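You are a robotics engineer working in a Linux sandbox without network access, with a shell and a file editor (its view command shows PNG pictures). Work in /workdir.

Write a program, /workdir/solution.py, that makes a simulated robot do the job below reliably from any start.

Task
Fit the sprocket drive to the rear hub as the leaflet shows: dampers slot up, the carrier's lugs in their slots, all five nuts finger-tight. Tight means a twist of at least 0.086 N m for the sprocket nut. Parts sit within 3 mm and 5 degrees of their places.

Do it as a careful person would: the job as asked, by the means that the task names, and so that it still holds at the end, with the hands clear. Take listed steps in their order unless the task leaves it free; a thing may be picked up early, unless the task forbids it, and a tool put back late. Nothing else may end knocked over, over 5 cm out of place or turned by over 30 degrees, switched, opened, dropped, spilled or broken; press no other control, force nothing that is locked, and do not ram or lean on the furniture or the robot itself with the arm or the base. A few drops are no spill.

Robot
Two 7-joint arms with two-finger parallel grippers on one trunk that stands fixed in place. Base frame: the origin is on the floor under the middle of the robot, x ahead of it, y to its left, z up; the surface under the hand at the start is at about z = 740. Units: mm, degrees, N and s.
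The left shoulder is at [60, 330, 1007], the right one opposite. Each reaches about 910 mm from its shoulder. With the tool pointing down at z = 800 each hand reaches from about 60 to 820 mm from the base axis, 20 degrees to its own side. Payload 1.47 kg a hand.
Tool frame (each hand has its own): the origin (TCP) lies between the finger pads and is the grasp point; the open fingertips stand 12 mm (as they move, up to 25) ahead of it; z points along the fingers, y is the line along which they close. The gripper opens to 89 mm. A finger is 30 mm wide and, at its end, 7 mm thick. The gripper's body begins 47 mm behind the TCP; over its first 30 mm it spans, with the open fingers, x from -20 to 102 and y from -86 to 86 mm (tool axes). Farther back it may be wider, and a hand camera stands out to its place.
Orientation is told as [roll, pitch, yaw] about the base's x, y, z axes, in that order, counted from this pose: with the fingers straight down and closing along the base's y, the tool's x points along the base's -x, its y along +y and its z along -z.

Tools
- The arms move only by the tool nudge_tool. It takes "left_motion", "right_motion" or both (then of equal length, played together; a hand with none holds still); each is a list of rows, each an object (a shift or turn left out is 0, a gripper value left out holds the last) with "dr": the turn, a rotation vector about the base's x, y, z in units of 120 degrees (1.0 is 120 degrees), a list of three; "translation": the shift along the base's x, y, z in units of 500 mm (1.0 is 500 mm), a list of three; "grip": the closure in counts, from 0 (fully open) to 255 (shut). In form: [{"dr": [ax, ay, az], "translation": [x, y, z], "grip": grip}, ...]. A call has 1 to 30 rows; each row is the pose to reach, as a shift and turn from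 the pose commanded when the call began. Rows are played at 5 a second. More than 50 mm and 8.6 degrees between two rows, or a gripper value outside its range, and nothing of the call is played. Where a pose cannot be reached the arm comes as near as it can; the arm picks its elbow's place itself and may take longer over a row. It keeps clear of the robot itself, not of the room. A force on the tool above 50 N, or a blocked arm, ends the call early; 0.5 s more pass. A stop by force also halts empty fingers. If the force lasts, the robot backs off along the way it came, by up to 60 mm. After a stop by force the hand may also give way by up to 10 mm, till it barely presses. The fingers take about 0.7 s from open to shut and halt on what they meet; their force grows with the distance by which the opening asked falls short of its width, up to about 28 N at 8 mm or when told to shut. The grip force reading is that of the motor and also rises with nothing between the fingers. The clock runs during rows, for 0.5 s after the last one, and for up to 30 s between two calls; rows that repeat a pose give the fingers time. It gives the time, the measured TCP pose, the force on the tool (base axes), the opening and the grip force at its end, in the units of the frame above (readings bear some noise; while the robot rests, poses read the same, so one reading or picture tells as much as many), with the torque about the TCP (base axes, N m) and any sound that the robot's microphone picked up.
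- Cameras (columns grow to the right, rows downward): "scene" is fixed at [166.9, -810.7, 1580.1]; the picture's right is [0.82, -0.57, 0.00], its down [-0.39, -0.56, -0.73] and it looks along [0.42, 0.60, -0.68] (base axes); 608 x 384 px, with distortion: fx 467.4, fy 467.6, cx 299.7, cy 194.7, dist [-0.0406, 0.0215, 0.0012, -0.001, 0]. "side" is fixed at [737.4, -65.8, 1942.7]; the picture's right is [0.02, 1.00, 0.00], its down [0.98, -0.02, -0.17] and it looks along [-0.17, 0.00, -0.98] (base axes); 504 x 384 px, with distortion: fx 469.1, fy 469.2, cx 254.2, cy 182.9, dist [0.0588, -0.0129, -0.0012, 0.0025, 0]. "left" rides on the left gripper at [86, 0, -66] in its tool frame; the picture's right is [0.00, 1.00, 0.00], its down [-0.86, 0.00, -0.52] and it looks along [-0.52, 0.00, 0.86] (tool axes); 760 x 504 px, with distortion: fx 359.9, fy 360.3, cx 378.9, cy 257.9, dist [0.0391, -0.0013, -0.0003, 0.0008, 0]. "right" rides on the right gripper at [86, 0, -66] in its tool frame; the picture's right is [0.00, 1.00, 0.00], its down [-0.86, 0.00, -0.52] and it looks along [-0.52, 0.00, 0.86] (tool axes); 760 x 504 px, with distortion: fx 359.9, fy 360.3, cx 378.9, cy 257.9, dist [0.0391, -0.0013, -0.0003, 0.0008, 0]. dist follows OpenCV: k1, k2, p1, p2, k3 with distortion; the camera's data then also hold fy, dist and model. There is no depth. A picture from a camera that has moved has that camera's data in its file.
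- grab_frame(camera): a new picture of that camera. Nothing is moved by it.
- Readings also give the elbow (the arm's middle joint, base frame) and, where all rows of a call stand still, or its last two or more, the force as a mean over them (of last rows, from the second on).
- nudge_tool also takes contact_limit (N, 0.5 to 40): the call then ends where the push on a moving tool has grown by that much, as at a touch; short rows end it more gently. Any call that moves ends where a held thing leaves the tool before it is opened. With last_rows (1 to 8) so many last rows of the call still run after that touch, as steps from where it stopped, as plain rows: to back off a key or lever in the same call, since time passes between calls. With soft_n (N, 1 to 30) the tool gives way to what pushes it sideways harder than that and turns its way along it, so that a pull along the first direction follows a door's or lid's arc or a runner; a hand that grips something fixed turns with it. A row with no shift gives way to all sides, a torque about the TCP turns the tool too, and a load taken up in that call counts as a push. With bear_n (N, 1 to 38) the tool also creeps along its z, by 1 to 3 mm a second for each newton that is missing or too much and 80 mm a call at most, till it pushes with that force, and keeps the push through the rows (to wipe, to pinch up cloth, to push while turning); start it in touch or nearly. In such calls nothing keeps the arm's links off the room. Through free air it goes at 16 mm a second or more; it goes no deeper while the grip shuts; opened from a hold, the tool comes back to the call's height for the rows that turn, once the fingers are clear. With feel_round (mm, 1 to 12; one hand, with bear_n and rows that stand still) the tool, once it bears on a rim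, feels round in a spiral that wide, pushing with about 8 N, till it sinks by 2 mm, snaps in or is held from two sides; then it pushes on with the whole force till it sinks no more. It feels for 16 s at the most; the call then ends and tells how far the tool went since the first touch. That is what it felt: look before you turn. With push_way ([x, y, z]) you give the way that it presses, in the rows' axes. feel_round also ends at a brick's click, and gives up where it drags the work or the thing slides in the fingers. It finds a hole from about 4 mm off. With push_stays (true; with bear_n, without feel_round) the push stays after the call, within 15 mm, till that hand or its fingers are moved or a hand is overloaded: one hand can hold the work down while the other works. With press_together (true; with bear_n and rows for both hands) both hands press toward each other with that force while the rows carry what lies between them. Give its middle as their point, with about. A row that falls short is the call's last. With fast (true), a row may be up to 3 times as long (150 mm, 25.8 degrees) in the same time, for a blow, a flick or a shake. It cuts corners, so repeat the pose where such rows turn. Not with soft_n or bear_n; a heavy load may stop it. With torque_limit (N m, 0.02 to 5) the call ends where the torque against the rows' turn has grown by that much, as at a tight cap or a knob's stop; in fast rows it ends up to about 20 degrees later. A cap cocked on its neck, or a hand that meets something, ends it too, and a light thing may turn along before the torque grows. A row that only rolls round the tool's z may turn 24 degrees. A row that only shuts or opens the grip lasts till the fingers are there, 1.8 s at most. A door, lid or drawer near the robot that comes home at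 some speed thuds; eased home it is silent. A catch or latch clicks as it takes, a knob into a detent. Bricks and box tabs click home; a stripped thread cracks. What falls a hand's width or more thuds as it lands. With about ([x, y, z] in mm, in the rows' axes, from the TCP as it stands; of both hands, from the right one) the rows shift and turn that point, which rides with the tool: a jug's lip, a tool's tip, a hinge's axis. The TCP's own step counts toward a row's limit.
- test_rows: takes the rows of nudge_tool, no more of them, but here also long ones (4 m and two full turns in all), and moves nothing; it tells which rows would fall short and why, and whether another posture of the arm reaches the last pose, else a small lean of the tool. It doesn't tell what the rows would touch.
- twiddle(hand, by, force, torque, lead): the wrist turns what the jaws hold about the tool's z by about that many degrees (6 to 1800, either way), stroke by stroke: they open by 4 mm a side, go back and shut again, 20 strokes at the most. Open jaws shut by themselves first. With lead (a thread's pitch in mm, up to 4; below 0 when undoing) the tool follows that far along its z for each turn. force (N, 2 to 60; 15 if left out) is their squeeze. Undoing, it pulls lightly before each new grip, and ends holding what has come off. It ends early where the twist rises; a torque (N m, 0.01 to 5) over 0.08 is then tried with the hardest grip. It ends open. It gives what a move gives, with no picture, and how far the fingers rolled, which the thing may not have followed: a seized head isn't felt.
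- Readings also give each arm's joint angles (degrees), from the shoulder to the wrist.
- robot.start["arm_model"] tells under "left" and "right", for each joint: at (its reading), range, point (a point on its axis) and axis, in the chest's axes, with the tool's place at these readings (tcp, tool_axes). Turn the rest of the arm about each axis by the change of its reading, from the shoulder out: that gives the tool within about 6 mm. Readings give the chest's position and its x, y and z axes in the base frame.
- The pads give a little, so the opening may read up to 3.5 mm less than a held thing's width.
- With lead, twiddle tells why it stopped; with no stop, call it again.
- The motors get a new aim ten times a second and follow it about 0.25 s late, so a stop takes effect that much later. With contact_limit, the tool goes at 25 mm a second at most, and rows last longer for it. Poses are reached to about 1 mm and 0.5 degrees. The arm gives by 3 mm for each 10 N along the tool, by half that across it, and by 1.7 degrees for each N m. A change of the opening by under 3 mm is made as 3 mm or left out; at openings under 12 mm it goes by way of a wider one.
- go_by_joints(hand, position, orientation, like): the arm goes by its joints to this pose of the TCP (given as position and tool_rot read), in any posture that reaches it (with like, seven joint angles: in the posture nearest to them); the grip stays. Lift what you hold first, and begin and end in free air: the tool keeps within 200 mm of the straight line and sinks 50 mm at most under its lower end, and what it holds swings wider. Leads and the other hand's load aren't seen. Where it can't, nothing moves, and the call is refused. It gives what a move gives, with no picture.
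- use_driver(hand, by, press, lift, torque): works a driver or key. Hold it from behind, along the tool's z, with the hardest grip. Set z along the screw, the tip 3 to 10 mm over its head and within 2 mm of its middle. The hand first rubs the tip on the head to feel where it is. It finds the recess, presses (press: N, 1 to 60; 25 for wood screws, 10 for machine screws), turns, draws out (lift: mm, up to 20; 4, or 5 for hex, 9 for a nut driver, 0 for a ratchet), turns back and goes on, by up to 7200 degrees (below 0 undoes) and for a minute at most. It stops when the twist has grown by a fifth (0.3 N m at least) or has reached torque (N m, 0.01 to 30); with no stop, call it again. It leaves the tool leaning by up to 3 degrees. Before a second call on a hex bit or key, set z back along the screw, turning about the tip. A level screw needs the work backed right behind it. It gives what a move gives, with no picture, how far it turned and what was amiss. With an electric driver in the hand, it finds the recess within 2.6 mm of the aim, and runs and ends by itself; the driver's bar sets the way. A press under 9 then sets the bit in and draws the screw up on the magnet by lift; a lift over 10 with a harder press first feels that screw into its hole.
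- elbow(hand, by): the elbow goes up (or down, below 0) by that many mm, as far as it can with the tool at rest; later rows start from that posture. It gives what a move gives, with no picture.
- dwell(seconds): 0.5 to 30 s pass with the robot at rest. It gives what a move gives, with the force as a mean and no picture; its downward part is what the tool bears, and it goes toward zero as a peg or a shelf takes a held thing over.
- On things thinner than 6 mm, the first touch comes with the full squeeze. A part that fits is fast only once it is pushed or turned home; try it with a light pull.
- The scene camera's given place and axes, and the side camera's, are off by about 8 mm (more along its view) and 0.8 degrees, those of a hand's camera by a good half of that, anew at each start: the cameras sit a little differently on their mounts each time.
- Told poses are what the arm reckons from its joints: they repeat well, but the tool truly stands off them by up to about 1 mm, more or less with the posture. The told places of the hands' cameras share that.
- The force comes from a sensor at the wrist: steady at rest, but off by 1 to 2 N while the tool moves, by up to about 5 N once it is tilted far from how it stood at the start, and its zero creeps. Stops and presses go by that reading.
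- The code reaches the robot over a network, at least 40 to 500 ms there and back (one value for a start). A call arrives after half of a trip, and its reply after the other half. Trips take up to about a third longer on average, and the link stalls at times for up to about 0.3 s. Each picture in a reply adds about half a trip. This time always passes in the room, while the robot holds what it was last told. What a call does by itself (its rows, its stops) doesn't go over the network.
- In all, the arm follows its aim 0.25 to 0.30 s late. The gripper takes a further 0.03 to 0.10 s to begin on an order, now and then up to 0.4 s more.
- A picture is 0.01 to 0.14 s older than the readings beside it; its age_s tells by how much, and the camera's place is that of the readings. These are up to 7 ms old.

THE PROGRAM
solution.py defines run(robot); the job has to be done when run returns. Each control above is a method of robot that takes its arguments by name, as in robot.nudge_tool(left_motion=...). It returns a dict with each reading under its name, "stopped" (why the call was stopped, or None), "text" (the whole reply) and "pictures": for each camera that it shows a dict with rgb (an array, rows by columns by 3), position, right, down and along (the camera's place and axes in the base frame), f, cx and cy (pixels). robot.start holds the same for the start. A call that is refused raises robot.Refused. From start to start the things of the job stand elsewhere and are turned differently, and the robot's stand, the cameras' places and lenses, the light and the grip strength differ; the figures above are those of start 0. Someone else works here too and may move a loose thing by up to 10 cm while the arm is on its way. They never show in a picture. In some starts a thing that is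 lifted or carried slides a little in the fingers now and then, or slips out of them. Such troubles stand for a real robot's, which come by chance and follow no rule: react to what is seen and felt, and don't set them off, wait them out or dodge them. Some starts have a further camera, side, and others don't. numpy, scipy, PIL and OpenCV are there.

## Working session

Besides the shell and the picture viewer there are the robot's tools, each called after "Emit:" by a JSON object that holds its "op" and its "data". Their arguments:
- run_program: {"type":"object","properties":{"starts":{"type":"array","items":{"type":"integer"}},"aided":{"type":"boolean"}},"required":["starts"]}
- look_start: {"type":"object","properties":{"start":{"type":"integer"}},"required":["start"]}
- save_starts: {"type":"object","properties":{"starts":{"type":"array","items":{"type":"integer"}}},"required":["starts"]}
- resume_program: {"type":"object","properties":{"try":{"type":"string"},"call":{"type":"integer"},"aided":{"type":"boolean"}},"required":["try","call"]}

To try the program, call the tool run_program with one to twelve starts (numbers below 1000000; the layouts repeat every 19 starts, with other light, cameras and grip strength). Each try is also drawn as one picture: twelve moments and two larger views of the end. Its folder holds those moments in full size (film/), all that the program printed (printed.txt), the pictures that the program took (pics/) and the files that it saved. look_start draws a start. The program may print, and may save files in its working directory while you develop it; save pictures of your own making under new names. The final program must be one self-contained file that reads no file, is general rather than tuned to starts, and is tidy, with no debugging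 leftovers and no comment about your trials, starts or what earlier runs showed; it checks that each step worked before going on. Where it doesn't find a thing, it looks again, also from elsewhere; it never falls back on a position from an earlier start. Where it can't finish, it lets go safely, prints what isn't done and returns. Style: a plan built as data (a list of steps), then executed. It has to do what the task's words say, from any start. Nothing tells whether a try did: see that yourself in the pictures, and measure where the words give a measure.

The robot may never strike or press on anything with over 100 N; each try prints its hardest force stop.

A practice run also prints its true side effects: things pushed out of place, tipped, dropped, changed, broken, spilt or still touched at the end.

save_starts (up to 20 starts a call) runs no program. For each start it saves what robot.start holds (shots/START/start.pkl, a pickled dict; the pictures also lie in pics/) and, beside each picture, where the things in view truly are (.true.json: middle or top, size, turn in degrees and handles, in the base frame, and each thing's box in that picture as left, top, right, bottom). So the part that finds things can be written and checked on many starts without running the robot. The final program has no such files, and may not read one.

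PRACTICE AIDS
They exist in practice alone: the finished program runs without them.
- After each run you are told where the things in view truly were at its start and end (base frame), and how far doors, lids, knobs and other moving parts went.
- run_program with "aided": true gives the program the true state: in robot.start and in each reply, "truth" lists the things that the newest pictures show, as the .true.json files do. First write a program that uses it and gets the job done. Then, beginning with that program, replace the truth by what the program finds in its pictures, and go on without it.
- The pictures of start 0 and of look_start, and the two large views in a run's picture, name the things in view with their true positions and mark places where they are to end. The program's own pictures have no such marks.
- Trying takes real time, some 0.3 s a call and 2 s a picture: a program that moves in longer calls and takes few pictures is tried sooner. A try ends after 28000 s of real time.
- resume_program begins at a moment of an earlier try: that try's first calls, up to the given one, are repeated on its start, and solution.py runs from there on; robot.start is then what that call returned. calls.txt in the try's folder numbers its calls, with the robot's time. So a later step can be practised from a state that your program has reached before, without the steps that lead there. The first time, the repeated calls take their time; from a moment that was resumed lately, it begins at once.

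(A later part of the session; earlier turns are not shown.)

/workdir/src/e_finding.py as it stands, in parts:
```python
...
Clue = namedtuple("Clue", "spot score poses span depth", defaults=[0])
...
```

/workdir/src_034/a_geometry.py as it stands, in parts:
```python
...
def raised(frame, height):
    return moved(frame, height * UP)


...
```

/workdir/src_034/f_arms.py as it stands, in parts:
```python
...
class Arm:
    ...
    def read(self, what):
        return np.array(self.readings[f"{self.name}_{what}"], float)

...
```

```bash
cd /workdir && sed -n 1,260p src/g_bench.py
```

```text
# ---------------------------------------------------------------- what stands where

PLATE_TOP = TABLE_Z + 12
RUN_IN = 35.0       # the hand goes this far along its fingers to a grasp, which gets it under an overhang


@lru_cache
def hand_boxes(opening):
    """The hand as boxes that run backward: least and most x, half width, front, and a margin for each."""
    y, tip = opening / 2, tip_length(opening)
    return np.array([(-15.5, 15.5, y + 7.6, tip, 1.5), (-15.5, 15.5, y + 13, tip - 12.7, 1.5),     # fingers
                     (-20, 20, y + 25, -12, 4), (-20, 20, y + 40, -24, 4), (-21, 21, 70, -35, 6),  # their links
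                     (-27, 27, 60, -77, 6), (-59, 40, 50, -82, 8),                                 # body
                     (0, 104, 25, -48, 4), (0, 114, 25, -62, 6)])                                  # camera


def clearance(tool, opening, points):
    """The distance from the hand to the nearest of the points."""
    back, ahead, half_width, front, _ = hand_boxes(opening).T[:, :, None]
    x, y, z = apply(inverse(tool), points).T
    gaps = np.maximum([np.maximum(back - x, x - ahead), np.abs(y) - half_width, z - front], 0)
    to_wrist = math.sqrt((x * x + y * y + (z + WRIST_LENGTH) ** 2).min(initial=1e6)) - 85
    return min(math.sqrt((gaps ** 2).sum(axis=0).min(initial=1e4)), to_wrist)


def underside(tool, opening):
    """The highest level ground that the hand stays clear of."""
    back, ahead, half_width, front, margin = hand_boxes(opening).T
    x, y, z, height = tool[2]
    return height + (np.minimum(back * x, ahead * x) - half_width * abs(y) + front * z - margin).min()


def within(points, frame, distance):
    return points[np.linalg.norm(points[:, :2] - frame[:2, 3], axis=1) < distance]


class Bench:
    """The hub with what is mounted on it, the loose parts, and whatever else the hands must miss."""

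    def __init__(self, hub, views):
        self.mounted, self.loose = [Part(HUB, hub)], []
        self.dropped = {}       # for each kind, where one of them last fell
        self.astray = set()     # the kinds of which one has to be looked for
        self.update(views)
        bare = bare_table(views)
        self.room = CELL * ndimage.distance_transform_edt(bare)
        plate = repeated(line([97, -97, PLATE_TOP], [97, 97, PLATE_TOP], 4), (0, 90, 180, 270))[:, :3]
        self.fixtures = [self.leaflet(bare), plate + hub[:3, 3] * [1, 1, 0], apply(hub, arc(HUB.radius, -68)[:, :3])]

    @property
    def hub(self):
        return self.mounted[0].frame

    def on_hub(self, kind):
        return [part for part in self.mounted if part.kind is kind]

    def lying(self, kind):
        return [part for part in self.loose if part.kind is kind]

    def lacks(self, kind):
        return kind.count - len(self.on_hub(kind)) - len(self.lying(kind))

    def covers(self, without=None):
        return [part.cover for part in self.mounted if part.kind.big and part is not without]

    def lift(self, part):
        """Notes that a hand has the part; the rest that it lay on stays in the way."""
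        self.loose.remove(part)
        if part.kind.rest and part.kind not in self.dropped:
            self.fixtures.append(apply(part.frame, arc(80, 0)[:, :3]))

    def lose(self, part):
        self.mounted = [other for other in self.mounted if other is not part]
        self.dropped[part.kind] = part.frame
        self.astray.add(part.kind)

    def adopt(self, kind, seats, slack, askew):
        """Counts a loose part as mounted if it lies within so many millimetres and degrees of one of the seats."""
        for part, seat in itertools.product(self.lying(kind), seats):
            if length(offset(seat, part.frame)[:3]) < slack and length(turn_between(seat, part.frame)) < askew:
                self.loose.remove(part)
                self.mounted.append(Part(kind, part.frame if kind.big else seat))
                return True
        return False

    def leaflet(self, bare):
        """Points on the leaflet: the wide thing behind the hub, which leans back from its foot."""
        ahead, aside = (CELLS - self.hub[:2, 3]).transpose(2, 0, 1)
        covered = (~bare & (ahead > 120) & (np.abs(aside) < 400)).astype(np.uint8)
        covered = cv2.morphologyEx(covered, cv2.MORPH_OPEN, np.ones((9, 9), np.uint8))
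        wide = cv2.morphologyEx(covered, cv2.MORPH_OPEN, np.ones((21, 131), np.uint8))
        depth = CELL * np.cumsum(covered & cv2.dilate(wide, np.ones((51, 25), np.uint8)), axis=0)
        depth = ndimage.maximum_filter(depth, (3, 21))[::3, ::5]
        face = (depth > 0) & (depth < 140)
        return np.c_[CELLS[::3, ::5][face], TABLE_Z + 2 * depth[face]]

    def update(self, views, hidden=None):
        """Brings the loose parts up to date wherever the views show them; the hidden kind may lie anywhere."""
        for kind in LOOSE_KINDS:
            wanted, dropped = kind.count - len(self.on_hub(kind)), kind in self.dropped
            rest = [part for part in self.loose if part.kind is not kind]
            others = self.mounted + rest
            found = list(filter(None, (follow(part, views, others, dropped) for part in self.lying(kind))))
            if len(found) < wanted:
                clues = blobs(views, kind, dropped)
                if dropped and kind is hidden:
                    clues = clues[:0 if kind.big else 8] + self.hiding_places(kind, views)
                found += find(kind, clues, views, others + found, wanted - len(found), dropped)
            self.loose = rest + found

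    def reconsider(self, part, views):
        """Judges from close views whether a fallen part is really there, which way up, and whether on top of another."""
        kind, ground = part.kind, at_height(pose(part.outline.mean(axis=0)), max(TABLE_Z, part.foot))
        poses = kind.turned([inverse(ground) @ part.frame, *map(kind.tipped, kind.tilts)])
        clues = [Clue(ground, part.score, poses, 12), Clue(raised(ground, 18), min(part.score, 0.8) - 0.08, poses, 21, 9)]
        self.loose.remove(part)
        self.loose += find(kind, clues, views, self.mounted + self.loose, 1, dropped=True)

    def hiding_places(self, kind, views):
        """Clues to where a fallen part may lie other than flat on the bare table."""
        parts, fall, poses = self.mounted + self.loose, self.dropped[kind], kind.turned(map(kind.tipped, kind.tilts))
        if kind.big:
            return sorted(slants(views, kind, fall, self.hub), key=lambda clue: -clue.score)
        if kind is DAMPER:
            return [clue for support in parts if support.kind.big for clue in lumps(views, kind, support, parts)]
        top = [part for part in self.mounted if part.kind.big][-1]
        level = top.frame[2, 3] + max(0, top.kind.face + 1)
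        rings = [(fall, 0, 360, TABLE_Z + 12, 12), (fall, 55, 60, TABLE_Z + 12, 12), (self.hub, 0, 360, level + 9, 24),
                 (self.hub, 45, 72, level + 3, 9), (self.hub, 85, 36, level, 6), (self.hub, 120, 24, TABLE_Z + 6, 6)]
        clues = [Clue(at_height(pose(middle[:3, 3] + polar(radius, angle)), z), 0.7, poses, 30, depth)
                 for middle, radius, step, z, depth in rings for angle in range(0, 360, step)]
        return sorted(clues, key=lambda clue: apart(clue.spot, fall))

    def obstacles(self, without=None, sprocket_on=False):
        parts = [part for part in self.mounted + self.loose if part is not without]
        if sprocket_on:
            parts.append(Part(SPROCKET, raised(self.hub, CARRIER_SEAT + SPROCKET_SEAT)))
        return np.vstack([*self.fixtures, *(part.outline for part in parts)])

    def is_free(self, spot, kind):
        cell = np.round((spot[:2, 3] - CELLS[0, 0]) / CELL).astype(int)
        return (self.room[tuple(cell)] > max(45, kind.radius + 15) and 170 < apart(spot, self.hub) < 450
                and all(apart(spot, part.frame) > kind.radius + part.kind.radius + 22 for part in self.loose))

    def free_spots(self, kind, near):
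        """Clear places on the table, first those that lie near and in easy reach of both hands."""
        spots = [pose([460 + x, y, TABLE_Z]) for x, y in grid((180, 30), (600, 30))]
        return sorted((spot for spot in spots if self.is_free(spot, kind)),
                      key=lambda spot: length(np.abs(spot[:2, 3]) - [60, -330]) + 0.5 * apart(spot, near))


# ---------------------------------------------------------------- choosing a hand and a grasp

Move = namedtuple("Move", "cost arm part grasp goal", defaults=[None])
LEANS = sorted({side * lean for side in (1, -1) for lean in (0, 2, 4, 6, 9, 14, 22, 30, 37, 45, 52)})


def strain(arm, tool):
    """How awkward the pose is for the arm; infinite where it can't be taken safely."""
    wrist, spin = arm.wrist(raised(tool, 25)), arm.spin(tool)
    stretch, across = length(wrist), -arm.side * arm.heading(tool[:3, 3])
    if stretch > FULL_STRETCH - 2 or not 15 < spin < 330 or across > 68 or tool[2, 2] > -0.4:
        return math.inf
    if any(apart(tool, missed) < 12 and length(turn_between(tool, missed)) < 12 for missed in arm.missed):
        return math.inf
    extremes = max(0, stretch - 640, 310 - length(wrist[:2]), 2 * (spin - 270)) / 35
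    return stretch / 150 + extremes ** 2 + ((spin - 150) / 90) ** 2 + max(0, across - 45) / 5


def effort(arm, frame, grasp, obstacles, least_room=2.0, run_in=0.0):
    """The strain of grasping at that pose, and more the nearer the hand comes to anything on its way down."""
    tool = frame @ grasp.tool
    cost, room = strain(arm, tool), 30.0
    if cost == math.inf or underside(tool, grasp.width) < TABLE_Z - 0.1:
        return math.inf
    lean = length(yaw_and_lean(tool)[1])
    near, before = within(obstacles, tool, 160 + 3 * lean), tool @ pose(-run_in * UP)
    for stop in itertools.chain([tool], (raised(before, lift) for lift in range(0, 121, 12 if lean > 8 else 40))):
        room = min(room, clearance(arm.within_reach(stop), grasp.opening, near))
        if room < least_room:
            return math.inf
    return cost + 60 / room + lean / 4


def ranked(moves):
    return sorted((move for move in moves if move.cost < math.inf), key=lambda move: move.cost)


def any_turn(frame):
    return [frame @ pose(yaw=yaw) for yaw in range(0, 360, 30)]


def any_grasps(part):
    """Grasps of a part in any pose: they lean about a nearly level line of closing, and miss its ground."""
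    ground, height = part.foot, part.kind.shape.points[:, 2].max()
    for yaws, x, width, opening in part.kind.pinches:
        sides, tip = line([x, 0, 0], [x, 0, height], 1.0)[:, :3], tip_length(width)
        for yaw in yaws:
            middle = hand_pose([x, 0, height / 2], yaw)
            down = -(part.frame @ middle)[2, :3]
            plumb = math.degrees(math.atan2(down[0], down[2]))
            for lean in LEANS if abs(down[1]) < 0.5 else ():
                leaning = middle @ pose(axes=turn([0, plumb + lean, 0]))
                for aside, depth in itertools.product((0, 4, -4, 8, -8, 11.5, -11.5), (-1.5, 0, 1.5, 3.5, 6)):
                    tool = leaning @ pose([aside, 0, depth - tip])
                    across, _, along = apply(inverse(tool), sides).T
                    held = np.sum((np.abs(across) < 13.5) & (along < tip - 1.5))
                    if held >= 4 and underside(part.frame @ tool, width) > ground:
                        yield Grasp(tool, width, opening, 50 / held + abs(aside) / 8)


def pickups(arms, part, options, obstacles, least_room=0.5):
    """The ways to take the part, still without a goal."""
    return ranked(Move(grasp.cost + effort(arm, part.frame, grasp, obstacles, least_room, RUN_IN), arm, part, grasp)
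                  for grasp in options for arm in arms)


def direct_moves(arms, part, seats, obstacles, least_room):
    """The best few ways for one hand to bring the part to one of the seats."""
    def onward(move):
        return ranked(move._replace(cost=move.cost + strain(move.arm, seat @ move.grasp.tool), goal=seat)
                      for seat in seats)[:1]

    options = part.kind.grasps if tilt_of(part.frame) < (45 if part.kind is SPROCKET else 8) else ()
    return ranked(move for pickup in pickups(arms, part, options, obstacles, least_room) for move in onward(pickup))[:3]


def landings(part):
    """(cost, pose) of the ways to set the part down; from a slight tilt it settles by itself."""
    kind = part.kind
    if tilt_of(part.frame) < 10:
        return [(0, pose())]
    return [(45 * rank + abs(tip) / 2, kind.tipped(tilt + tip)) for rank, tilt in enumerate(kind.tilts)
            for tip in ((0, 12, -12) if tilt else (0, 15, -15, 30, -30, 40, -40))]


def relay_moves(arms, part, seats, bench):
    """Ways to put the part elsewhere on the table, so that it is easier to take or stands more upright."""
    kind, obstacles, tried = part.kind, bench.obstacles(part), []
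    later, spots = bench.obstacles(part, sprocket_on=kind.round), bench.free_spots(kind, part.frame)

    def with_landing(move, cost, landing):
        drop = max(0.0, -underside(landing @ move.grasp.tool, move.grasp.width))
        steep = (landing @ move.grasp.tool)[2, 2] < -0.55
        return move._replace(cost=move.cost + cost + 4 * drop if drop < 12 and steep else math.inf,
                             goal=raised(landing, drop))

    @lru_cache(maxsize=None)
    def onward(index, yaw):
        moves = direct_moves(arms, Part(kind, spots[index] @ pose(yaw=yaw)), seats, later, least_room=12)
        return moves[0].cost if moves else math.inf

    def to_spot(move, index):
        for yaw in range(0, 360, 30):
            goal = spots[index] @ pose(yaw=yaw) @ move.goal
            cost = effort(move.arm, goal, move.grasp, obstacles)
            if cost < math.inf:
                crowd = len(within(obstacles, goal, 130)) ** 0.5
                yield move._replace(cost=cost + (crowd if tilt_of(goal) > 45 else onward(index, yaw % kind.period)),
                                    goal=goal)
```

```bash
cd /workdir && cat src/i_steps.py src/j_plan.py
```

```text
# ---------------------------------------------------------------- the assembly

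class Fitter(Handler):
    """The job's actions: each checks its result, raises Setback if it is amiss, and may be repeated."""

    def take_stock(self):
        views = self.survey()
        for arm in self.arms:
            mount_roughly([view for view in views if view.mount is arm.mount][1:5])
        found = find(HUB, blobs(views, HUB), views, [], 1)
        if not found:
            raise Setback("the hub is not to be seen")
        hubs = []
        for arm in reversed(self.arms):
            self.use(arm)
            hub, fit = mount_exactly(self.views_of(found[0].frame, ALL_SIDES), found[0].frame)
            if fit < 0.45:
                raise Setback(f"the {arm.name} camera does not show the hub where it was expected")
            hubs.append(hub)
        self.arm.bias += (hubs[0][:3, 3] - hubs[1][:3, 3]) * [1, 1, 0]
        self.arm.aim = self.arm.tool
        self.bench = Bench(hubs[0], views)

    def make_room(self):
        """Moves away the small parts that lie on others, or where no hand gets at them under the mounted sprocket."""
        bench, seats = self.bench, any_turn(raised(self.bench.hub, 20))

        def moves():
            for part in bench.lying(COLLAR) + bench.lying(NUT):
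                later = bench.obstacles(part, sprocket_on=True)
                tall, near = later[later[:, 2] > TABLE_Z + 45], apart(part.frame, bench.hub) < 220
                if part.foot > TABLE_Z + 8 or (near and not direct_moves(self.arms, part, seats, tall, least_room=10)):
                    yield from relay_moves(self.arms, part, seats, bench)

        def missing():
            return [kind for kind in (COLLAR, NUT) if kind in bench.dropped and bench.lacks(kind)]

        for _ in range(NUT.count + COLLAR.count):
            for kind in missing():
                self.look_for(kind)
            move = self.pick(moves)
            if move:
                self.put_down(move.goal)
            elif not missing():
                return

    def hover(self, seat, height):
        """Brings the held part over its seat and looks how it lies in the hand; gives the tool's pose at the seat."""
        arm, held, kind = self.arm, self.arm.held, self.arm.held.kind
        self.carry(raised(seat, height) @ inverse(held.frame))
        views, depth = [arm.look().in_hand()], 0 if kind.round else 6
        starts = search(kind.shape, [held.frame], views, grid((6, 0.5), (0, 1), (depth, 0.5)))
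        frame, fit = best_fit(kind.shape, starts, views, (4, 0.3, depth, 0.3, 4, 1))
        if kind is DAMPER:      # black rubber looks a little smaller than it is, and so farther off
            frame = moved(frame, [1.1, 0, -0.8])
        slid = length(offset(held.frame, frame)[:3]) > 2.2
        if fit < 0.25 or (slid and kind is NUT):
            raise Setback(f"the {kind.name} has shifted in the fingers")
        if slid:
            held.frame = frame
        tool = seat @ inverse(held.frame)
        arm.go(raised(tool, height - 3), step=3)
        return tool

    def measure(self, part, views, depth=2):
        """Fits a mounted part anew, up to that far higher or lower than it was."""
        shape, covers = part.kind.shape, self.bench.covers(without=part)
        guesses = [part.frame @ pose(yaw=yaw) for yaw in (range(0, 60, 10) if part.kind is NUT else [0])]
        starts = search(shape, guesses, views, grid((3, 1), (3, 1), (depth, 1)), covers)
        frame, fit = best_fit(shape, starts, views, (2, 2, 2, 1, 1, 5), covers)
        if fit < (NUT.least_fit if part.kind is NUT else 0.4):
            raise Loss(part)
        part.frame = frame
        return frame

    def check_seat(self, kind, seat):
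        part = self.bench.on_hub(kind)[0]
        if not is_seated(self.measure(part, self.views_of(self.bench.hub)), seat):
            raise Loss(part)

    def set_damper(self, number):
        bench = self.bench
        if len(bench.on_hub(DAMPER)) > number:
            return
        pockets = [bench.hub @ pose(yaw=36 + yaw) @ pose([POCKET_RADIUS, 0, DAMPER_SEAT]) for yaw in FIFTHS]
        empty = [pocket for pocket in pockets if all(apart(pocket, part.frame) > 20 for part in bench.on_hub(DAMPER))]
        seat = self.fetch(DAMPER, empty, slack=21)
        if seat is not None:
            arm, tool = self.arm, self.hover(seat, 32)
            unloaded = arm.load()
            arm.touch(raised(tool, 11), limit=8)
            if not arm.press(unloaded, 0, tool[2, 3] + 13, hardest=20) and arm.tool[2, 3] > tool[2, 3] + 19:
                raise Setback("the damper does not enter its pocket")
            bench.mounted.append(Part(DAMPER, seat))
            arm.let_go(38, lift=52)

    def press_damper(self, number):
        damper = self.bench.on_hub(DAMPER)[number]
        arm, tool = self.approach(damper, grasps((0, 180), 22, 19, 19), 26)
        unloaded = arm.load()
        arm.touch(tool, limit=6, step=5)
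        home = arm.press(unloaded, 24, tool[2, 3] + 1.5)
        absent = arm.tool[2, 3] < tool[2, 3] - 8
        arm.go(raised(tool, 45), step=15)
        if absent:
            raise Loss(damper)
        if not home:
            raise Setback("the damper stands proud of its pocket")

    def set_carrier(self):
        bench = self.bench
        if bench.on_hub(CARRIER):
            return
        seat = self.fetch(CARRIER, [bench.hub @ pose([0, 0, CARRIER_SEAT], 36 + yaw) for yaw in FIFTHS])
        if seat is not None:
            arm, tool = self.arm, self.hover(seat, 76)
            unloaded = arm.load()
            arm.touch(tool, limit=8, step=5)
            if not arm.press(unloaded, 14, tool[2, 3] + 2.0):
                raise Setback("the carrier's lugs do not go into the slots")
            bench.mounted.append(Part(CARRIER, seat))
            arm.let_go(60)

    def check_carrier(self):
        self.check_seat(CARRIER, raised(self.bench.hub, CARRIER_SEAT))

    def on_carrier(self, height, yaw=0.0, radius=0.0):
        """An upright pose in the frame of the seated carrier."""
        carrier = at_height(self.bench.on_hub(CARRIER)[0].frame, self.bench.hub[2, 3] + CARRIER_SEAT)
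        return pose(carrier[:3, 3], yaw_of(carrier) + yaw) @ pose([radius, 0, height])

    def views_of_carrier(self):
        """Views of the hub, by which the carrier is followed: it has some play in the dampers."""
        carrier, views = self.bench.on_hub(CARRIER)[0], self.views_of(self.bench.hub)
        carrier.frame, _ = refine(CARRIER.shape, carrier.frame, views, (1, 1, 0, 0, 0, 2),
                                  [part.cover for part in self.bench.mounted if part.kind in (HUB, SPROCKET, NUT)])
        return views

    def lay_sprocket(self):
        """The sprocket is carried by its inner ring, so it can only be laid on top of the boss, off centre."""
        if self.bench.on_hub(SPROCKET):
            return
        seat = self.fetch(SPROCKET, [self.on_carrier(CARRIER_TOP, yaw) for yaw in FIFTHS], slack=20)
        if seat is not None:
            arm = self.arm
            outward = (seat @ inverse(arm.held.frame))[:2, 3] - seat[:2, 3]
            seat = moved(seat, np.r_[8 * outward / length(outward), 0])
            tool = self.hover(seat, 40)
            arm.touch(raised(tool, -3), limit=6, step=4)
            if arm.tool[2, 3] > tool[2, 3] + 8:
                raise Setback("the sprocket met something above the carrier")
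            self.bench.mounted.append(Part(SPROCKET, seat))
            arm.let_go(49)

    def seat_sprocket(self):
        """Slides the sprocket by its rim till it drops over the boss and the studs."""
        sprocket = self.bench.on_hub(SPROCKET)[0]
        for _ in range(4):
            frame = self.measure(sprocket, self.views_of_carrier(), depth=20)
            seat = min((self.on_carrier(SPROCKET_SEAT, yaw) for yaw in FIFTHS),
                       key=lambda seat: length(turn_between(seat, frame)))
            if is_seated(frame, seat):
                return
            rims = [grasp._replace(cost=-apart(frame @ grasp.tool, seat))
                    for grasp in grasps((90, -90), -4, 21.3, 30, radius=93.7, places=FIFTHS)]
            arm, tool = self.approach(sprocket, rims, 20)
            if not arm.touch(tool, limit=5, step=5) and abs(arm.grip(0) - 21.3) < 3.5:
                tool = seat @ inverse(frame) @ tool
                arm.play(arm.way([at_height(tool, arm.aim[2, 3] + 1)] * 3 + [raised(tool, -2)], step=1.0))
                sprocket.frame = seat
            arm.let_go(30)
        raise Setback("the sprocket does not go down over the studs")

    def start_nut(self, number):
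        if len(self.bench.on_hub(NUT)) > number:
            return
        stud = self.on_carrier(CARRIER_TOP, 36 + 144 * number, STUD_RADIUS)
        seat = self.fetch(NUT, any_turn(stud), slack=0)
        arm, tool = self.arm, self.hover(seat, 10)
        arm.touch(raised(tool, -8), limit=4, step=2)
        if not -4.5 < arm.tool[2, 3] - tool[2, 3] < 2.2:
            raise Setback("the nut does not sit on its stud")
        arm.held = None
        self.bench.mounted.append(Part(NUT, seat))
        arm.screw_down()

    def straddle(self, nut):
        """Lowers the open fingers of a hand over a mounted nut."""
        arm, tool = self.approach(nut, [grasp._replace(opening=28) for grasp in NUT.grasps], 16)
        if arm.touch(tool, limit=5, step=4):
            raise Setback("the fingers do not go over the nut")
        return arm

    def check_nut(self, number):
        """Looks whether the nut is down on the sprocket, and turns it on if it is not."""
        nut = self.bench.on_hub(NUT)[number]
        for _ in range(3):
            if self.measure(nut, self.views_of_carrier(), depth=11)[2, 3] < self.on_carrier(NUT_SEAT)[2, 3] + 2.5:
                return
            self.straddle(nut).screw_down()
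        raise Setback("the nut does not run down its stud")

    def tighten_nut(self, number):
        """Feels for the nut's flats and twists it by them."""
        arm = self.straddle(self.bench.on_hub(NUT)[number])
        for _ in range(4):
            torque = arm.wrench(FULL_TORQUE)
            if torque > LEAST_TORQUE:
                arm.let_go(28)
                print(f"Nut {number + 1} is tight: {torque:.2f} N m.")
                return
            arm.grip(28)
            arm.go(moved(arm.aim, rotation=15 * UP))
        raise Setback("the nut does not come tight")

    def set_collar(self):
        if self.bench.on_hub(COLLAR):
            return
        seat = self.fetch(COLLAR, any_turn(at_height(self.bench.hub, self.on_carrier(CARRIER_TOP)[2, 3])))
        if seat is not None:
            arm, tool = self.arm, self.hover(seat, 33)
            unloaded = arm.load()
            arm.touch(tool, limit=5)
            if not arm.press(unloaded, 6, tool[2, 3] + 2.5, hardest=30):
                raise Setback("the collar does not slide down the axle")
            self.bench.mounted.append(Part(COLLAR, seat))
            arm.let_go(arm.grasp.opening)

    def check_collar(self):
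        self.check_seat(COLLAR, self.on_carrier(CARRIER_TOP))

    def stand_clear(self):
        for arm in self.arms:
            arm.park()

    def recover(self):
        """Frees the working hand: it backs off, puts back what it holds and goes aside."""
        arm = self.arm
        arm.play(arm.way([arm.tool, raised(arm.tool, 30)], step=4))
        arm.check_hold()
        if arm.held:
            self.put_down(self.source)
        arm.park()


def is_seated(frame, seat):
    return length(offset(seat, frame)[:3]) < 2.8 and tilt_of(frame) < 4


# ---------------------------------------------------------------- the plan

Step = namedtuple("Step", "words actions arguments", defaults=[()])
TRIES = 10

FREE_THE_HAND = Step("free the hand", [Fitter.recover])
PLAN = [
    Step("find the hub and the parts", [Fitter.take_stock]),
    Step("move small parts out of the way", [Fitter.make_room]),
    *(Step(f"fit damper {n + 1}, slot up", [Fitter.set_damper, Fitter.press_damper], (n,)) for n in range(5)),
    Step("see that no small part lies on the hub", [Fitter.make_room]),
    Step("set the carrier's lugs into the slots", [Fitter.set_carrier, Fitter.check_carrier]),
    Step("lower the sprocket over the studs", [Fitter.lay_sprocket, Fitter.seat_sprocket]),
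    *(Step(f"screw on nut {n + 1}", [Fitter.start_nut, Fitter.check_nut], (n,)) for n in range(5)),
    *(Step(f"tighten nut {n + 1}", [Fitter.tighten_nut], (n,)) for n in range(5)),
    Step("slide the collar onto the axle", [Fitter.set_collar, Fitter.check_collar]),
    Step("take the hands clear", [Fitter.stand_clear]),
]


def attempt(robot, fitter, step):
    """Does the step once; true if it worked."""
    try:
        for action in step.actions:
            action(fitter, *step.arguments)
    except (Setback, robot.Refused) as trouble:
        print(f"Could not {step.words}: {trouble}.")
        if isinstance(trouble, Loss):
            fitter.bench.lose(trouble.part)
        return False
    return True


def run(robot):
    fitter = Fitter(robot)
    for index, step in enumerate(PLAN):
        for _ in range(TRIES):
            if attempt(robot, fitter, step):
                break
            any(attempt(robot, fitter, FREE_THE_HAND) for _ in range(TRIES))
        else:
            print("Not done: " + "; ".join(step.words for step in PLAN[index:-1]) + ".")
            return
    print("The sprocket drive is fitted.")
```

```bash
cd /workdir && cat src/h_handling.py
```

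```text
# ---------------------------------------------------------------- looking, taking, carrying

ALL_SIDES = (40, 115, 190, 265)


class Handler:
    """Finds parts and moves them about, with one arm at a time."""

    def __init__(self, robot):
        readings = dict(robot.start)
        self.arms = [Arm(robot, name, readings) for name in HANDS]
        self.bench = None
        self.source = None      # where the held part was taken from
        self.surveys = 0

    def use(self, arm):
        for other in self.arms:
            if other is not arm:
                other.park()
        self.arm = arm
        return arm

    def survey(self):
        """Views of the whole table with both hands, from other places each time."""
        shift = (0, 110, -90)[self.surveys % 3]
        self.surveys += 1
        views = []
        for arm in self.arms:
            self.use(arm).park()
            for x, y, lean in ((360, 480, 0), (500, 480, 15), (600, 480, 25), (600, 150, 25), (500, 150, 15),
                               (360, 150, 0)):
                arm.travel(hand_pose([x, arm.side * (y + shift), 1100], 180, [0, -lean, 0]), WIDE_OPEN)
                views.append(arm.look())
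        return views

    def views_of(self, spot, spins=(70, 230), back=0.0):
        """Views of the spot from several sides, with the hand drawn that far back from over it."""
        arm, views = self.arm, []
        for spin in sorted(spins, reverse=bool(arm.spin(arm.aim) > 150)):
            arm.travel(at_height(arm.upright(spot[:3, 3], spin), TRAVEL_Z) @ pose([back, 0, -0.6 * back]), WIDE_OPEN)
            views.append(arm.look())
        return views

    def close_views(self, spot):
        self.use(min(self.arms, key=lambda arm: length(spot[:3, 3] - arm.shoulder)))
        return self.views_of(spot, (70, 170, 265), back=70)

    def views_round_hub(self):
        views = []
        for arm in reversed(self.arms):
            self.use(arm)
            views += self.views_of(self.bench.hub, ALL_SIDES, back=70)
        return views

    def look_for(self, kind):
        """Looks for a missing part: where it fell, all over the table, and at last on and about the hub."""
        bench, views, looks = self.bench, [], [self.survey, self.views_round_hub]
        if kind in bench.astray:
            looks.insert(0, lambda: self.close_views(bench.dropped[kind]))
        for look in looks:
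            known = bench.lying(kind)
            views += look()
            bench.update(views, hidden=kind if look is looks[-1] else None)
            for part in bench.lying(kind):
                if kind in bench.dropped and all(part.distance(other) > 5 for other in known):
                    bench.reconsider(part, self.close_views(part.frame))
            if not bench.lacks(kind):
                break
        bench.astray.discard(kind)

    def approach(self, part, options, height):
        """Brings the hand that does it most easily over a mounted part; gives it, and its pose at the part."""
        moves = ranked(Move(grasp.cost + strain(arm, part.frame @ grasp.tool) + 4 * (arm is not self.arm),
                            arm, part, grasp) for arm in self.arms for grasp in options)
        if not moves:
            raise Setback(f"no hand reaches the {part.kind.name}")
        arm, tool = self.use(moves[0].arm), part.frame @ moves[0].grasp.tool
        arm.travel(tool, moves[0].grasp.opening)
        arm.go(raised(tool, height))
        return arm, tool

    def can_do(self, move):
        arm = self.use(move.arm)
        tools = [frame @ move.grasp.tool for frame in (move.part.frame, move.goal)]
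        if not arm.parked and arm.can_follow(*tools):
            return True
        arm.park()
        return arm.can_follow(*tools)

    def pick(self, moves):
        """Takes a part by the first of moves() that can be done, after a look from above; gives that move."""
        seen = None
        for _ in range(10):
            move = next(filter(self.can_do, moves()), None)
            if move is None:
                return None
            arm, tool = move.arm, move.part.frame @ move.grasp.tool
            if seen is not None and apart(seen, move.part.frame) < 15 and self.take(move):
                return move
            seen = move.part.frame
            arm.travel(hand_pose(tool[:3, 3], yaw_and_lean(tool)[0]), WIDE_OPEN)
            self.bench.update([arm.look()])
        raise Setback("no part stayed where it was seen")

    def take(self, move):
        """Grips the part after a last look from close by; false if it is not there."""
        arm, part, grasp, shape = move.arm, move.part, move.grasp, move.part.kind.shape
        tool = part.frame @ grasp.tool
        before = tool @ pose(-RUN_IN * UP)
        arm.travel(before, grasp.opening)
        if clearance(tool, grasp.opening, self.bench.obstacles(part)) < 10 and arm.touch(before, 8, step=5):
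            arm.fall_short(tool)
        arm.go(before)
        view, covers = arm.look(), self.bench.covers()
        starts = search(shape, [part.frame], [view], grid((3, 0.5), (3, 0.5), (0, 1)), covers)
        frame, fit = best_fit(shape, starts, [view], LYING, covers)
        frame = frame if fit > 0.4 and view.steepness(frame[:3, 3]) > 0.6 else part.frame
        tool = frame @ grasp.tool
        if fit > 0.2:
            arm.touch(tool, limit=6, step=5)
            if arm.tool[2, 3] > tool[2, 3] + 2.5:
                arm.go(before, step=10)
                arm.fall_short(tool)
        if fit <= 0.2 or abs(arm.grip(0) - grasp.width) > 3.5:
            self.bench.loose.remove(part)
            arm.grip(grasp.opening)
            arm.go(before, step=10)
            if part.kind in self.bench.dropped:
                raise Loss(part)
            return False
        in_hand = inverse(grasp.tool)
        in_hand[[0, 2], 3] = (inverse(arm.tool) @ frame)[[0, 2], 3]
        arm.held, arm.grasp, self.source = Part(part.kind, in_hand), grasp, frame
        self.bench.lift(part)
        arm.go(at_height(self.way_out(part, before), arm.aim[2, 3] + 15), step=5)
        return True

    def way_out(self, part, before):
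        """Where the hand can rise with the part that it has gripped: clear of all that stands out from the hub."""
        hub, outline = self.bench.hub, part.outline
        low = outline[:, 2] < hub[2, 3] + HUB.face
        if low.mean() < 0.4:
            return self.arm.aim
        overlap = SPROCKET.radius - np.linalg.norm(outline[low, :2] - hub[:2, 3], axis=1).min()
        return moved(before, max(overlap, 0) * offset(hub, part.frame)[:3] / apart(hub, part.frame))

    def route(self, goal):
        """Level stops on the way to the goal: the hand turns before it is over the hub, and goes round the axle."""
        arm, hub = self.arm, self.bench.hub
        goal = at_height(goal, arm.aim[2, 3])
        if apart(goal, hub) > HUB.radius or apart(arm.aim, hub) < HUB.radius:
            return [goal]
        back = offset(goal, arm.aim)[:3] / apart(goal, arm.aim)
        stops = [moved(goal, min(230, apart(goal, arm.aim)) * back)]
        aside, to_axle = np.cross(UP, back), offset(goal, hub)[:3] * [1, 1, 0]
        if not arm.held.kind.big and to_axle @ back > 15:
            stops.append(moved(goal, to_axle - math.copysign(56, to_axle @ aside) * aside))
        return [moved(stop, rotation=(arm.heading(stop[:3, 3]) - arm.heading(goal[:3, 3])) * UP)
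                for stop in stops] + [goal]

    def carry(self, goal):
        """Takes the held part to the tool's goal, no higher than it must, so that a slip does little harm."""
        arm, held, bench = self.arm, self.arm.held, self.bench
        unseen = sum(map(bench.lacks, LOOSE_KINDS)) - 1
        obstacles, floor = bench.obstacles(), TABLE_Z + (22 if unseen else 2)

        def clear_height(tool):
            near, outline = within(obstacles, tool, 400), apply(tool, held.outline)
            ground = near[KDTree(outline[:, :2]).query(near[:, :2])[0] < 15, 2].max(initial=floor)
            tool = raised(tool, 12 - min(outline[:, 2].min() - ground, underside(tool, arm.grasp.width) - floor))
            while tool[2, 3] < TRAVEL_Z and clearance(arm.within_reach(tool), arm.grasp.width, near) < 10:
                tool = raised(tool, 10)
            return tool[2, 3]

        way = [arm.aim, *arm.way(self.route(goal), step=28, swing=7.9)]
        heights = ndimage.maximum_filter1d([clear_height(tool) for tool in way], 3)
        heights = np.minimum(np.maximum.accumulate(heights), np.maximum.accumulate(heights[::-1])[::-1])
        arm.go(*map(at_height, way, heights), goal, step=30)

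    def put_down(self, spot):
        arm, part = self.arm, Part(self.arm.held.kind, spot)
        tool = spot @ inverse(arm.held.frame)
        self.carry(raised(tool, 12))
        arm.touch(raised(tool, -2), limit=4, step=1.5)
        if part.kind in self.bench.dropped:
            self.bench.lose(part)
        else:
            self.bench.loose.append(part)
        arm.let_go(arm.grasp.opening)

    def fetch(self, kind, seats, slack=2.5):
        """Gets a part into a hand and gives the seat for it; None if one has fallen that near into a seat."""
        bench = self.bench

        def moves():
            parts = sorted(bench.lying(kind), key=lambda part: apart(part.frame, self.arm.aim))
            parts = [part for part in parts if part.frame[2, 3] > bench.hub[2, 3] + DAMPER_SEAT - 3] or parts
            for room, part in itertools.product((10, 0.5 if kind.big else 4), parts):
                yield from direct_moves(self.arms, part, seats, bench.obstacles(part), room)
            for part in parts:
                yield from relay_moves(self.arms, part, seats, bench)

        for _ in range(6):
            if kind in bench.astray:
                self.look_for(kind)
            if bench.adopt(kind, seats, slack, askew=18):
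                return None
            move = self.pick(moves)
            if move is None and bench.adopt(kind, seats, slack, askew=40):
                return None
            if move is None:
                self.look_for(kind)
                raise Setback(f"no {kind.name} lay where a hand can take it")
            if any(move.goal is seat for seat in seats):
                return move.goal
            self.put_down(move.goal)
        raise Setback(f"the {kind.name} did not come to lie so that it can be mounted")
```

```bash
cd /workdir && python - <<'E'
p='src/g_bench.py'
s=open(p).read()
a='''        """Judges from close views whether a fallen part is really there, which way up, and whether on top of another."""'''
b='''        """Judges from close views whether a fallen part is really there, which way up, and how high it lies."""'''
assert a in s; s=s.replace(a,b)
a='''        clues = [Clue(ground, part.score, poses, 12), Clue(raised(ground, 18), min(part.score, 0.8) - 0.08, poses, 21, 9)]'''
b='''        clues = [Clue(ground, part.score, poses, 12),
                 Clue(raised(ground, 18), min(part.score, 0.8) - 0.08, poses, 21, 9)]'''
assert a in s; s=s.replace(a,b)
open(p,'w').write(s)
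E
awk 'length>120 {print FILENAME": "FNR": "$0}' src/*.py; cat src/e_finding.py
```

```text
# ---------------------------------------------------------------- finding things

CELL = 2.0
CELLS = grid((400, CELL), (900, CELL)).reshape(401, 901, 2) + [580.0, 0.0]
LYING, ASKEW = (4, 4, 0, 0, 0, 15), (4, 4, 6, 15, 15, 15)

VOXEL = 4.0
ATTITUDES = Rotation.random(5000, 0).as_matrix()

# A place to look at, how likely it is, the poses that a part may have there, and how far off it may be.
Clue = namedtuple("Clue", "spot score poses span depth", defaults=[0])


@dataclass(eq=False)
class Part:
    kind: Kind
    frame: np.ndarray
    fit: float = 1.0
    score: float = 1.0

    @property
    def cover(self):
        return self.kind.shape, self.frame

    @property
    def outline(self):
        return apply(self.frame, self.kind.shape.points)

    @property
    def foot(self):
        return self.outline[:, 2].min()

    def distance(self, other):
        return length(self.outline.mean(axis=0) - other.outline.mean(axis=0))

    @property
    def certainty(self):
        """Above 0 where the pictures do show the part; a weak clue calls for a better fit."""
        return self.fit - self.kind.least_fit - (0 if self.kind.big else max(0.0, 0.8 - self.score))

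    @property
    def clue(self):
        return Clue(pose(self.frame[:3, 3]), self.score, self.kind.turned([pose(axes=self.frame[:3, :3])]), 9)


def from_above(view, height):
    """The block of cells under the camera, and how like the table they look at that height over it."""
    eye = view.camera[:3, 3] - (TABLE_Z + height) * UP
    block = np.ix_(np.abs(CELLS[:, 0, 0] - eye[0]) < 1.2 * eye[2], np.abs(CELLS[0, :, 1] - eye[1]) < 1.2 * eye[2])
    return block, sample(view.table_likeness, view.project(np.insert(CELLS[block], 2, TABLE_Z + height, axis=2)))


def bare_table(views):
    """The cells where some view shows nothing but the table."""
    bare = np.zeros(CELLS.shape[:2], bool)
    for view in views:
        block, likeness = from_above(view, 0)
        bare[block] |= ndimage.binary_opening(cv2.blur(likeness, (3, 3)) > 0.6, iterations=3)
    return bare


@lru_cache
def template(kind, tilt, yaw):
    """Weights that reward a blob of the kind's outline with bare table round it."""
    half = CELL * math.ceil((kind.radius + 14) / CELL)
    cells, back = grid((half, CELL), (half, CELL)), inverse(pose(yaw=yaw) @ kind.tipped(tilt))
    inside = np.any([kind.shape.solid(apply(back, np.insert(cells, 2, z, axis=1)))
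                     for z in (range(1, 36, 2) if tilt else [kind.face])], axis=0)
    inside = inside.reshape(round(math.sqrt(len(cells))), -1)
    band = np.abs(CELL * ndimage.distance_transform_edt(~ndimage.binary_fill_holes(inside)) - 8) <= 4
    return (band / band.sum() - inside / inside.sum()).astype(np.float32)


def blobs(views, kind, dropped=False):
    """Clues to parts of this kind: the places where a view shows something of its size on the table."""
    tilts, clues = kind.tilts if dropped else (0,), []
    poses = kind.turned([*map(kind.tipped, tilts), *([pose(-kind.rest * UP)] if dropped and kind.rest else [])])
    templates = [template(kind, tilt, yaw) for tilt in tilts[:2]
                 for yaw in (range(0, 180, 15) if tilt or kind is DAMPER else [0])]
    least, span = (0.3, 24) if kind.big else (0.5, 15)
    for view in views:
        block, likeness = from_above(view, kind.rest + kind.face)
        best = np.max([cv2.filter2D(likeness, -1, weights) for weights in templates], axis=0)
        peaks = (best == ndimage.maximum_filter(best, round(kind.radius))) & (best > least)
        for cell, score in zip(CELLS[block][peaks], best[peaks]):
            spot = pose([*cell, TABLE_Z + kind.rest])
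            if exposure(view, Part(kind, spot), []):
                clues.append(Clue(spot, score, poses, span))
    return sorted(clues, key=lambda clue: -clue.score)


def lumps(views, kind, support, others):
    """Clues to a black part that lies anyhow on or beside the support: room that is black from all sides."""
    half, height = (VOXEL * math.ceil(size / VOXEL)
                    for size in (support.kind.radius + 60, (min(support.outline[:, 2].max(), 870) + 50 - TABLE_Z) / 2))
    points = grid((half, VOXEL), (half, VOXEL), (height, VOXEL)) + [*support.frame[:2, 3], TABLE_Z + height]
    side = round(2 * half / VOXEL) + 1
    views = sorted(views, key=lambda view: length(view.camera[:3, 3] - support.frame[:3, 3]))[:14]
    black = np.array([sample(view.blackness, view.project(points).reshape(side, -1, 2)).ravel() for view in views])
    some, volume = black.sum(axis=0) > 1.5, np.zeros((side, side, len(points) // side ** 2), np.float32)
    seen = np.array([view.sees(points[some], [*view.screens(kind.shape), *(other.cover for other in others)])
                     for view in views])
    volume.flat[some] = ((black[:, some] * seen).sum(axis=0) / (seen.sum(axis=0) + 0.5)) ** 2

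    body = grid(*[(kind.radius, kind.radius / 5)] * 3) + kind.radius / 10 * UP
    body = body[kind.shape.solid(body)]
    middle, shifts = body.mean(axis=0), grid(*[(3, 1)] * 3).astype(int)
    strides = np.array(volume.strides) // volume.itemsize
    density = ndimage.gaussian_filter(volume, (3.5, 3.5, 2), mode="constant")
    for peak in points[((density == ndimage.maximum_filter(density, 9)) & (density > 0.3)).ravel()]:
        cells = np.round(((body - middle) @ ATTITUDES + peak - points[0]) / VOXEL).astype(int) @ strides
        scores = np.array([volume.take(cells + shift, mode="clip").mean(axis=1) for shift in shifts @ strides])
        if scores.max() > 0.55:
            poses = [pose(VOXEL * shifts[scores[:, i].argmax()] - middle @ ATTITUDES[i], axes=ATTITUDES[i].T)
                     for i in np.argsort(-scores.max(axis=0))[:400]]
            yield Clue(pose(peak), 0.55, poses, 4.5, 6)


def silhouette(view, kind, hub):
    """For each pixel, from 0 to 1, how likely it shows the big part; before the hub, the carrier can't be told."""
    if kind is SPROCKET:
        return view.yellowness
    stack = apply(hub, np.vstack([arc(72, 0), arc(88, -26), arc(94, -70)])[:, :3])
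    return cv2.fillConvexPoly(1 - view.table_likeness - view.blackness,
                              cv2.convexHull(view.project(stack).astype(np.int32)), 0.5)


def slants(views, kind, fall, hub):
    """Clues to a big part that lies aslant: the discs that fill its silhouettes best, bred from random ones."""
    views = sorted(views, key=lambda view: length(view.camera[:3, 3] - fall[:3, 3]))[:11]
    images, chance = [cv2.blur(silhouette(view, kind, hub), (3, 3)) for view in views], np.random.default_rng()
    points = np.vstack([arc(share * kind.radius, kind.face - 3, spacing=20)[:, :3] for share in (0.5, 0.92, 1.04)])
    inside = kind.shape.solid(points)
    weights = (inside / inside.sum() - ~inside / np.sum(~inside)) / len(views)
    for height in (20, 70, 130):
        discs = chance.uniform(-1, 1, (6000, 6)) * [200, 200, 35, 65, 65, 0] + [*fall[:2, 3], TABLE_Z + height, 0, 0, 0]
        for scatter in (14, 10, 7, 5, 3.5, 2.5, 1.5, 1, 0):
            places = points @ turn(discs[:, 3:]).transpose(0, 2, 1) + discs[:, None, :3]
            scores = sum(sample(image - 0.5, view.project(places)) @ weights for view, image in zip(views, images))
            best = discs[np.argsort(-scores)[:40]]
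            discs = np.repeat(best, 40, axis=0) + scatter * chance.normal(size=(1600, 6)) * [1, 1, 1, 1, 1, 0]
        attitudes = [pose(axes=turn(disc[3:])) @ spun for disc in best[::14] for spun in kind.turned([pose()])]
        yield Clue(pose(best[0, :3] - 5 * UP), scores.max(), attitudes, 7.5, 9)


def exposure(view, part, others):
    """How squarely the view looks down on the part, from 0 to 1; 0 if it shows too little of it."""
    middle = apply(part.frame, part.kind.face * UP)
    points = middle + polar(0.8 * part.kind.radius, np.arange(0, 360, 45))
    share = view.sees(points, [*view.screens(part.kind.shape), *(other.cover for other in others)]).mean()
    steepness = view.steepness(middle, UP + part.kind.big * part.frame[:3, 2])
    return steepness * share if share > 0.6 and steepness > 0.7 else 0.0


def examine(kind, clue, views, others, dropped):
    """The part that best fits near the clue, in the views that show that place best."""
    guesses = [clue.spot @ frame for frame in clue.poses]
    order = sorted(((exposure(view, Part(kind, guesses[0]), others), i) for i, view in enumerate(views)), reverse=True)
    views, covers = [views[i] for steepness, i in order[:3] if steepness > 0], [other.cover for other in others]
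    if not views:
        return None
    starts = search(kind.shape, guesses, views, grid((clue.span, 1.5), (clue.span, 1.5), (clue.depth, 3)), covers)
    frame, fit = best_fit(kind.shape, starts, views, ASKEW if clue.depth else LYING, covers)
    if dropped and len(views) > 1:
        askew = best_fit(kind.shape, starts, views, ASKEW, covers)
        askew = best_fit(kind.shape, askew[:1], views, ASKEW, covers)
        frame, fit = askew if askew[1] > fit + (0 if clue.depth else 0.08) else (frame, fit)
    part = Part(kind, frame, fit, clue.score)
    return part if any(exposure(view, part, others) for view in views) else None


def follow(part, views, others, dropped):
    """The part as the views now show it, as it was if they show it poorly, or None if it is gone."""
    new = examine(part.kind, part.clue, views, others, dropped)
    if new and new.certainty > 0:
        return new
    return part if not new or (new.fit > 0.3 and apart(new.frame, part.frame) < 4) else None


def find(kind, clues, views, others, wanted, dropped=False):
    """Up to so many parts of this kind, the surest first; others are parts that stand about."""
    tried, found = [], []
    for clue in clues:
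        if all(length(offset(clue.spot, earlier)[:3]) > 0.4 * kind.radius for earlier in tried):
            part = examine(kind, clue, views, others, dropped)
            if part:
                tried.append(clue.spot)
                twins = [other for other in found if part.distance(other) < 10 + kind.radius / 2]
                if (part.certainty > max([0] + [twin.certainty for twin in twins])
                        and all(part.distance(other) > 16 for other in others if not other.kind.big)):
                    found = [other for other in found if other not in twins] + [part]
        if len(tried) >= (45 if dropped else 25) or sum(part.certainty > 0.15 for part in found) >= wanted:
            break
    return sorted(found, key=lambda part: -part.certainty)[:wanted]
```

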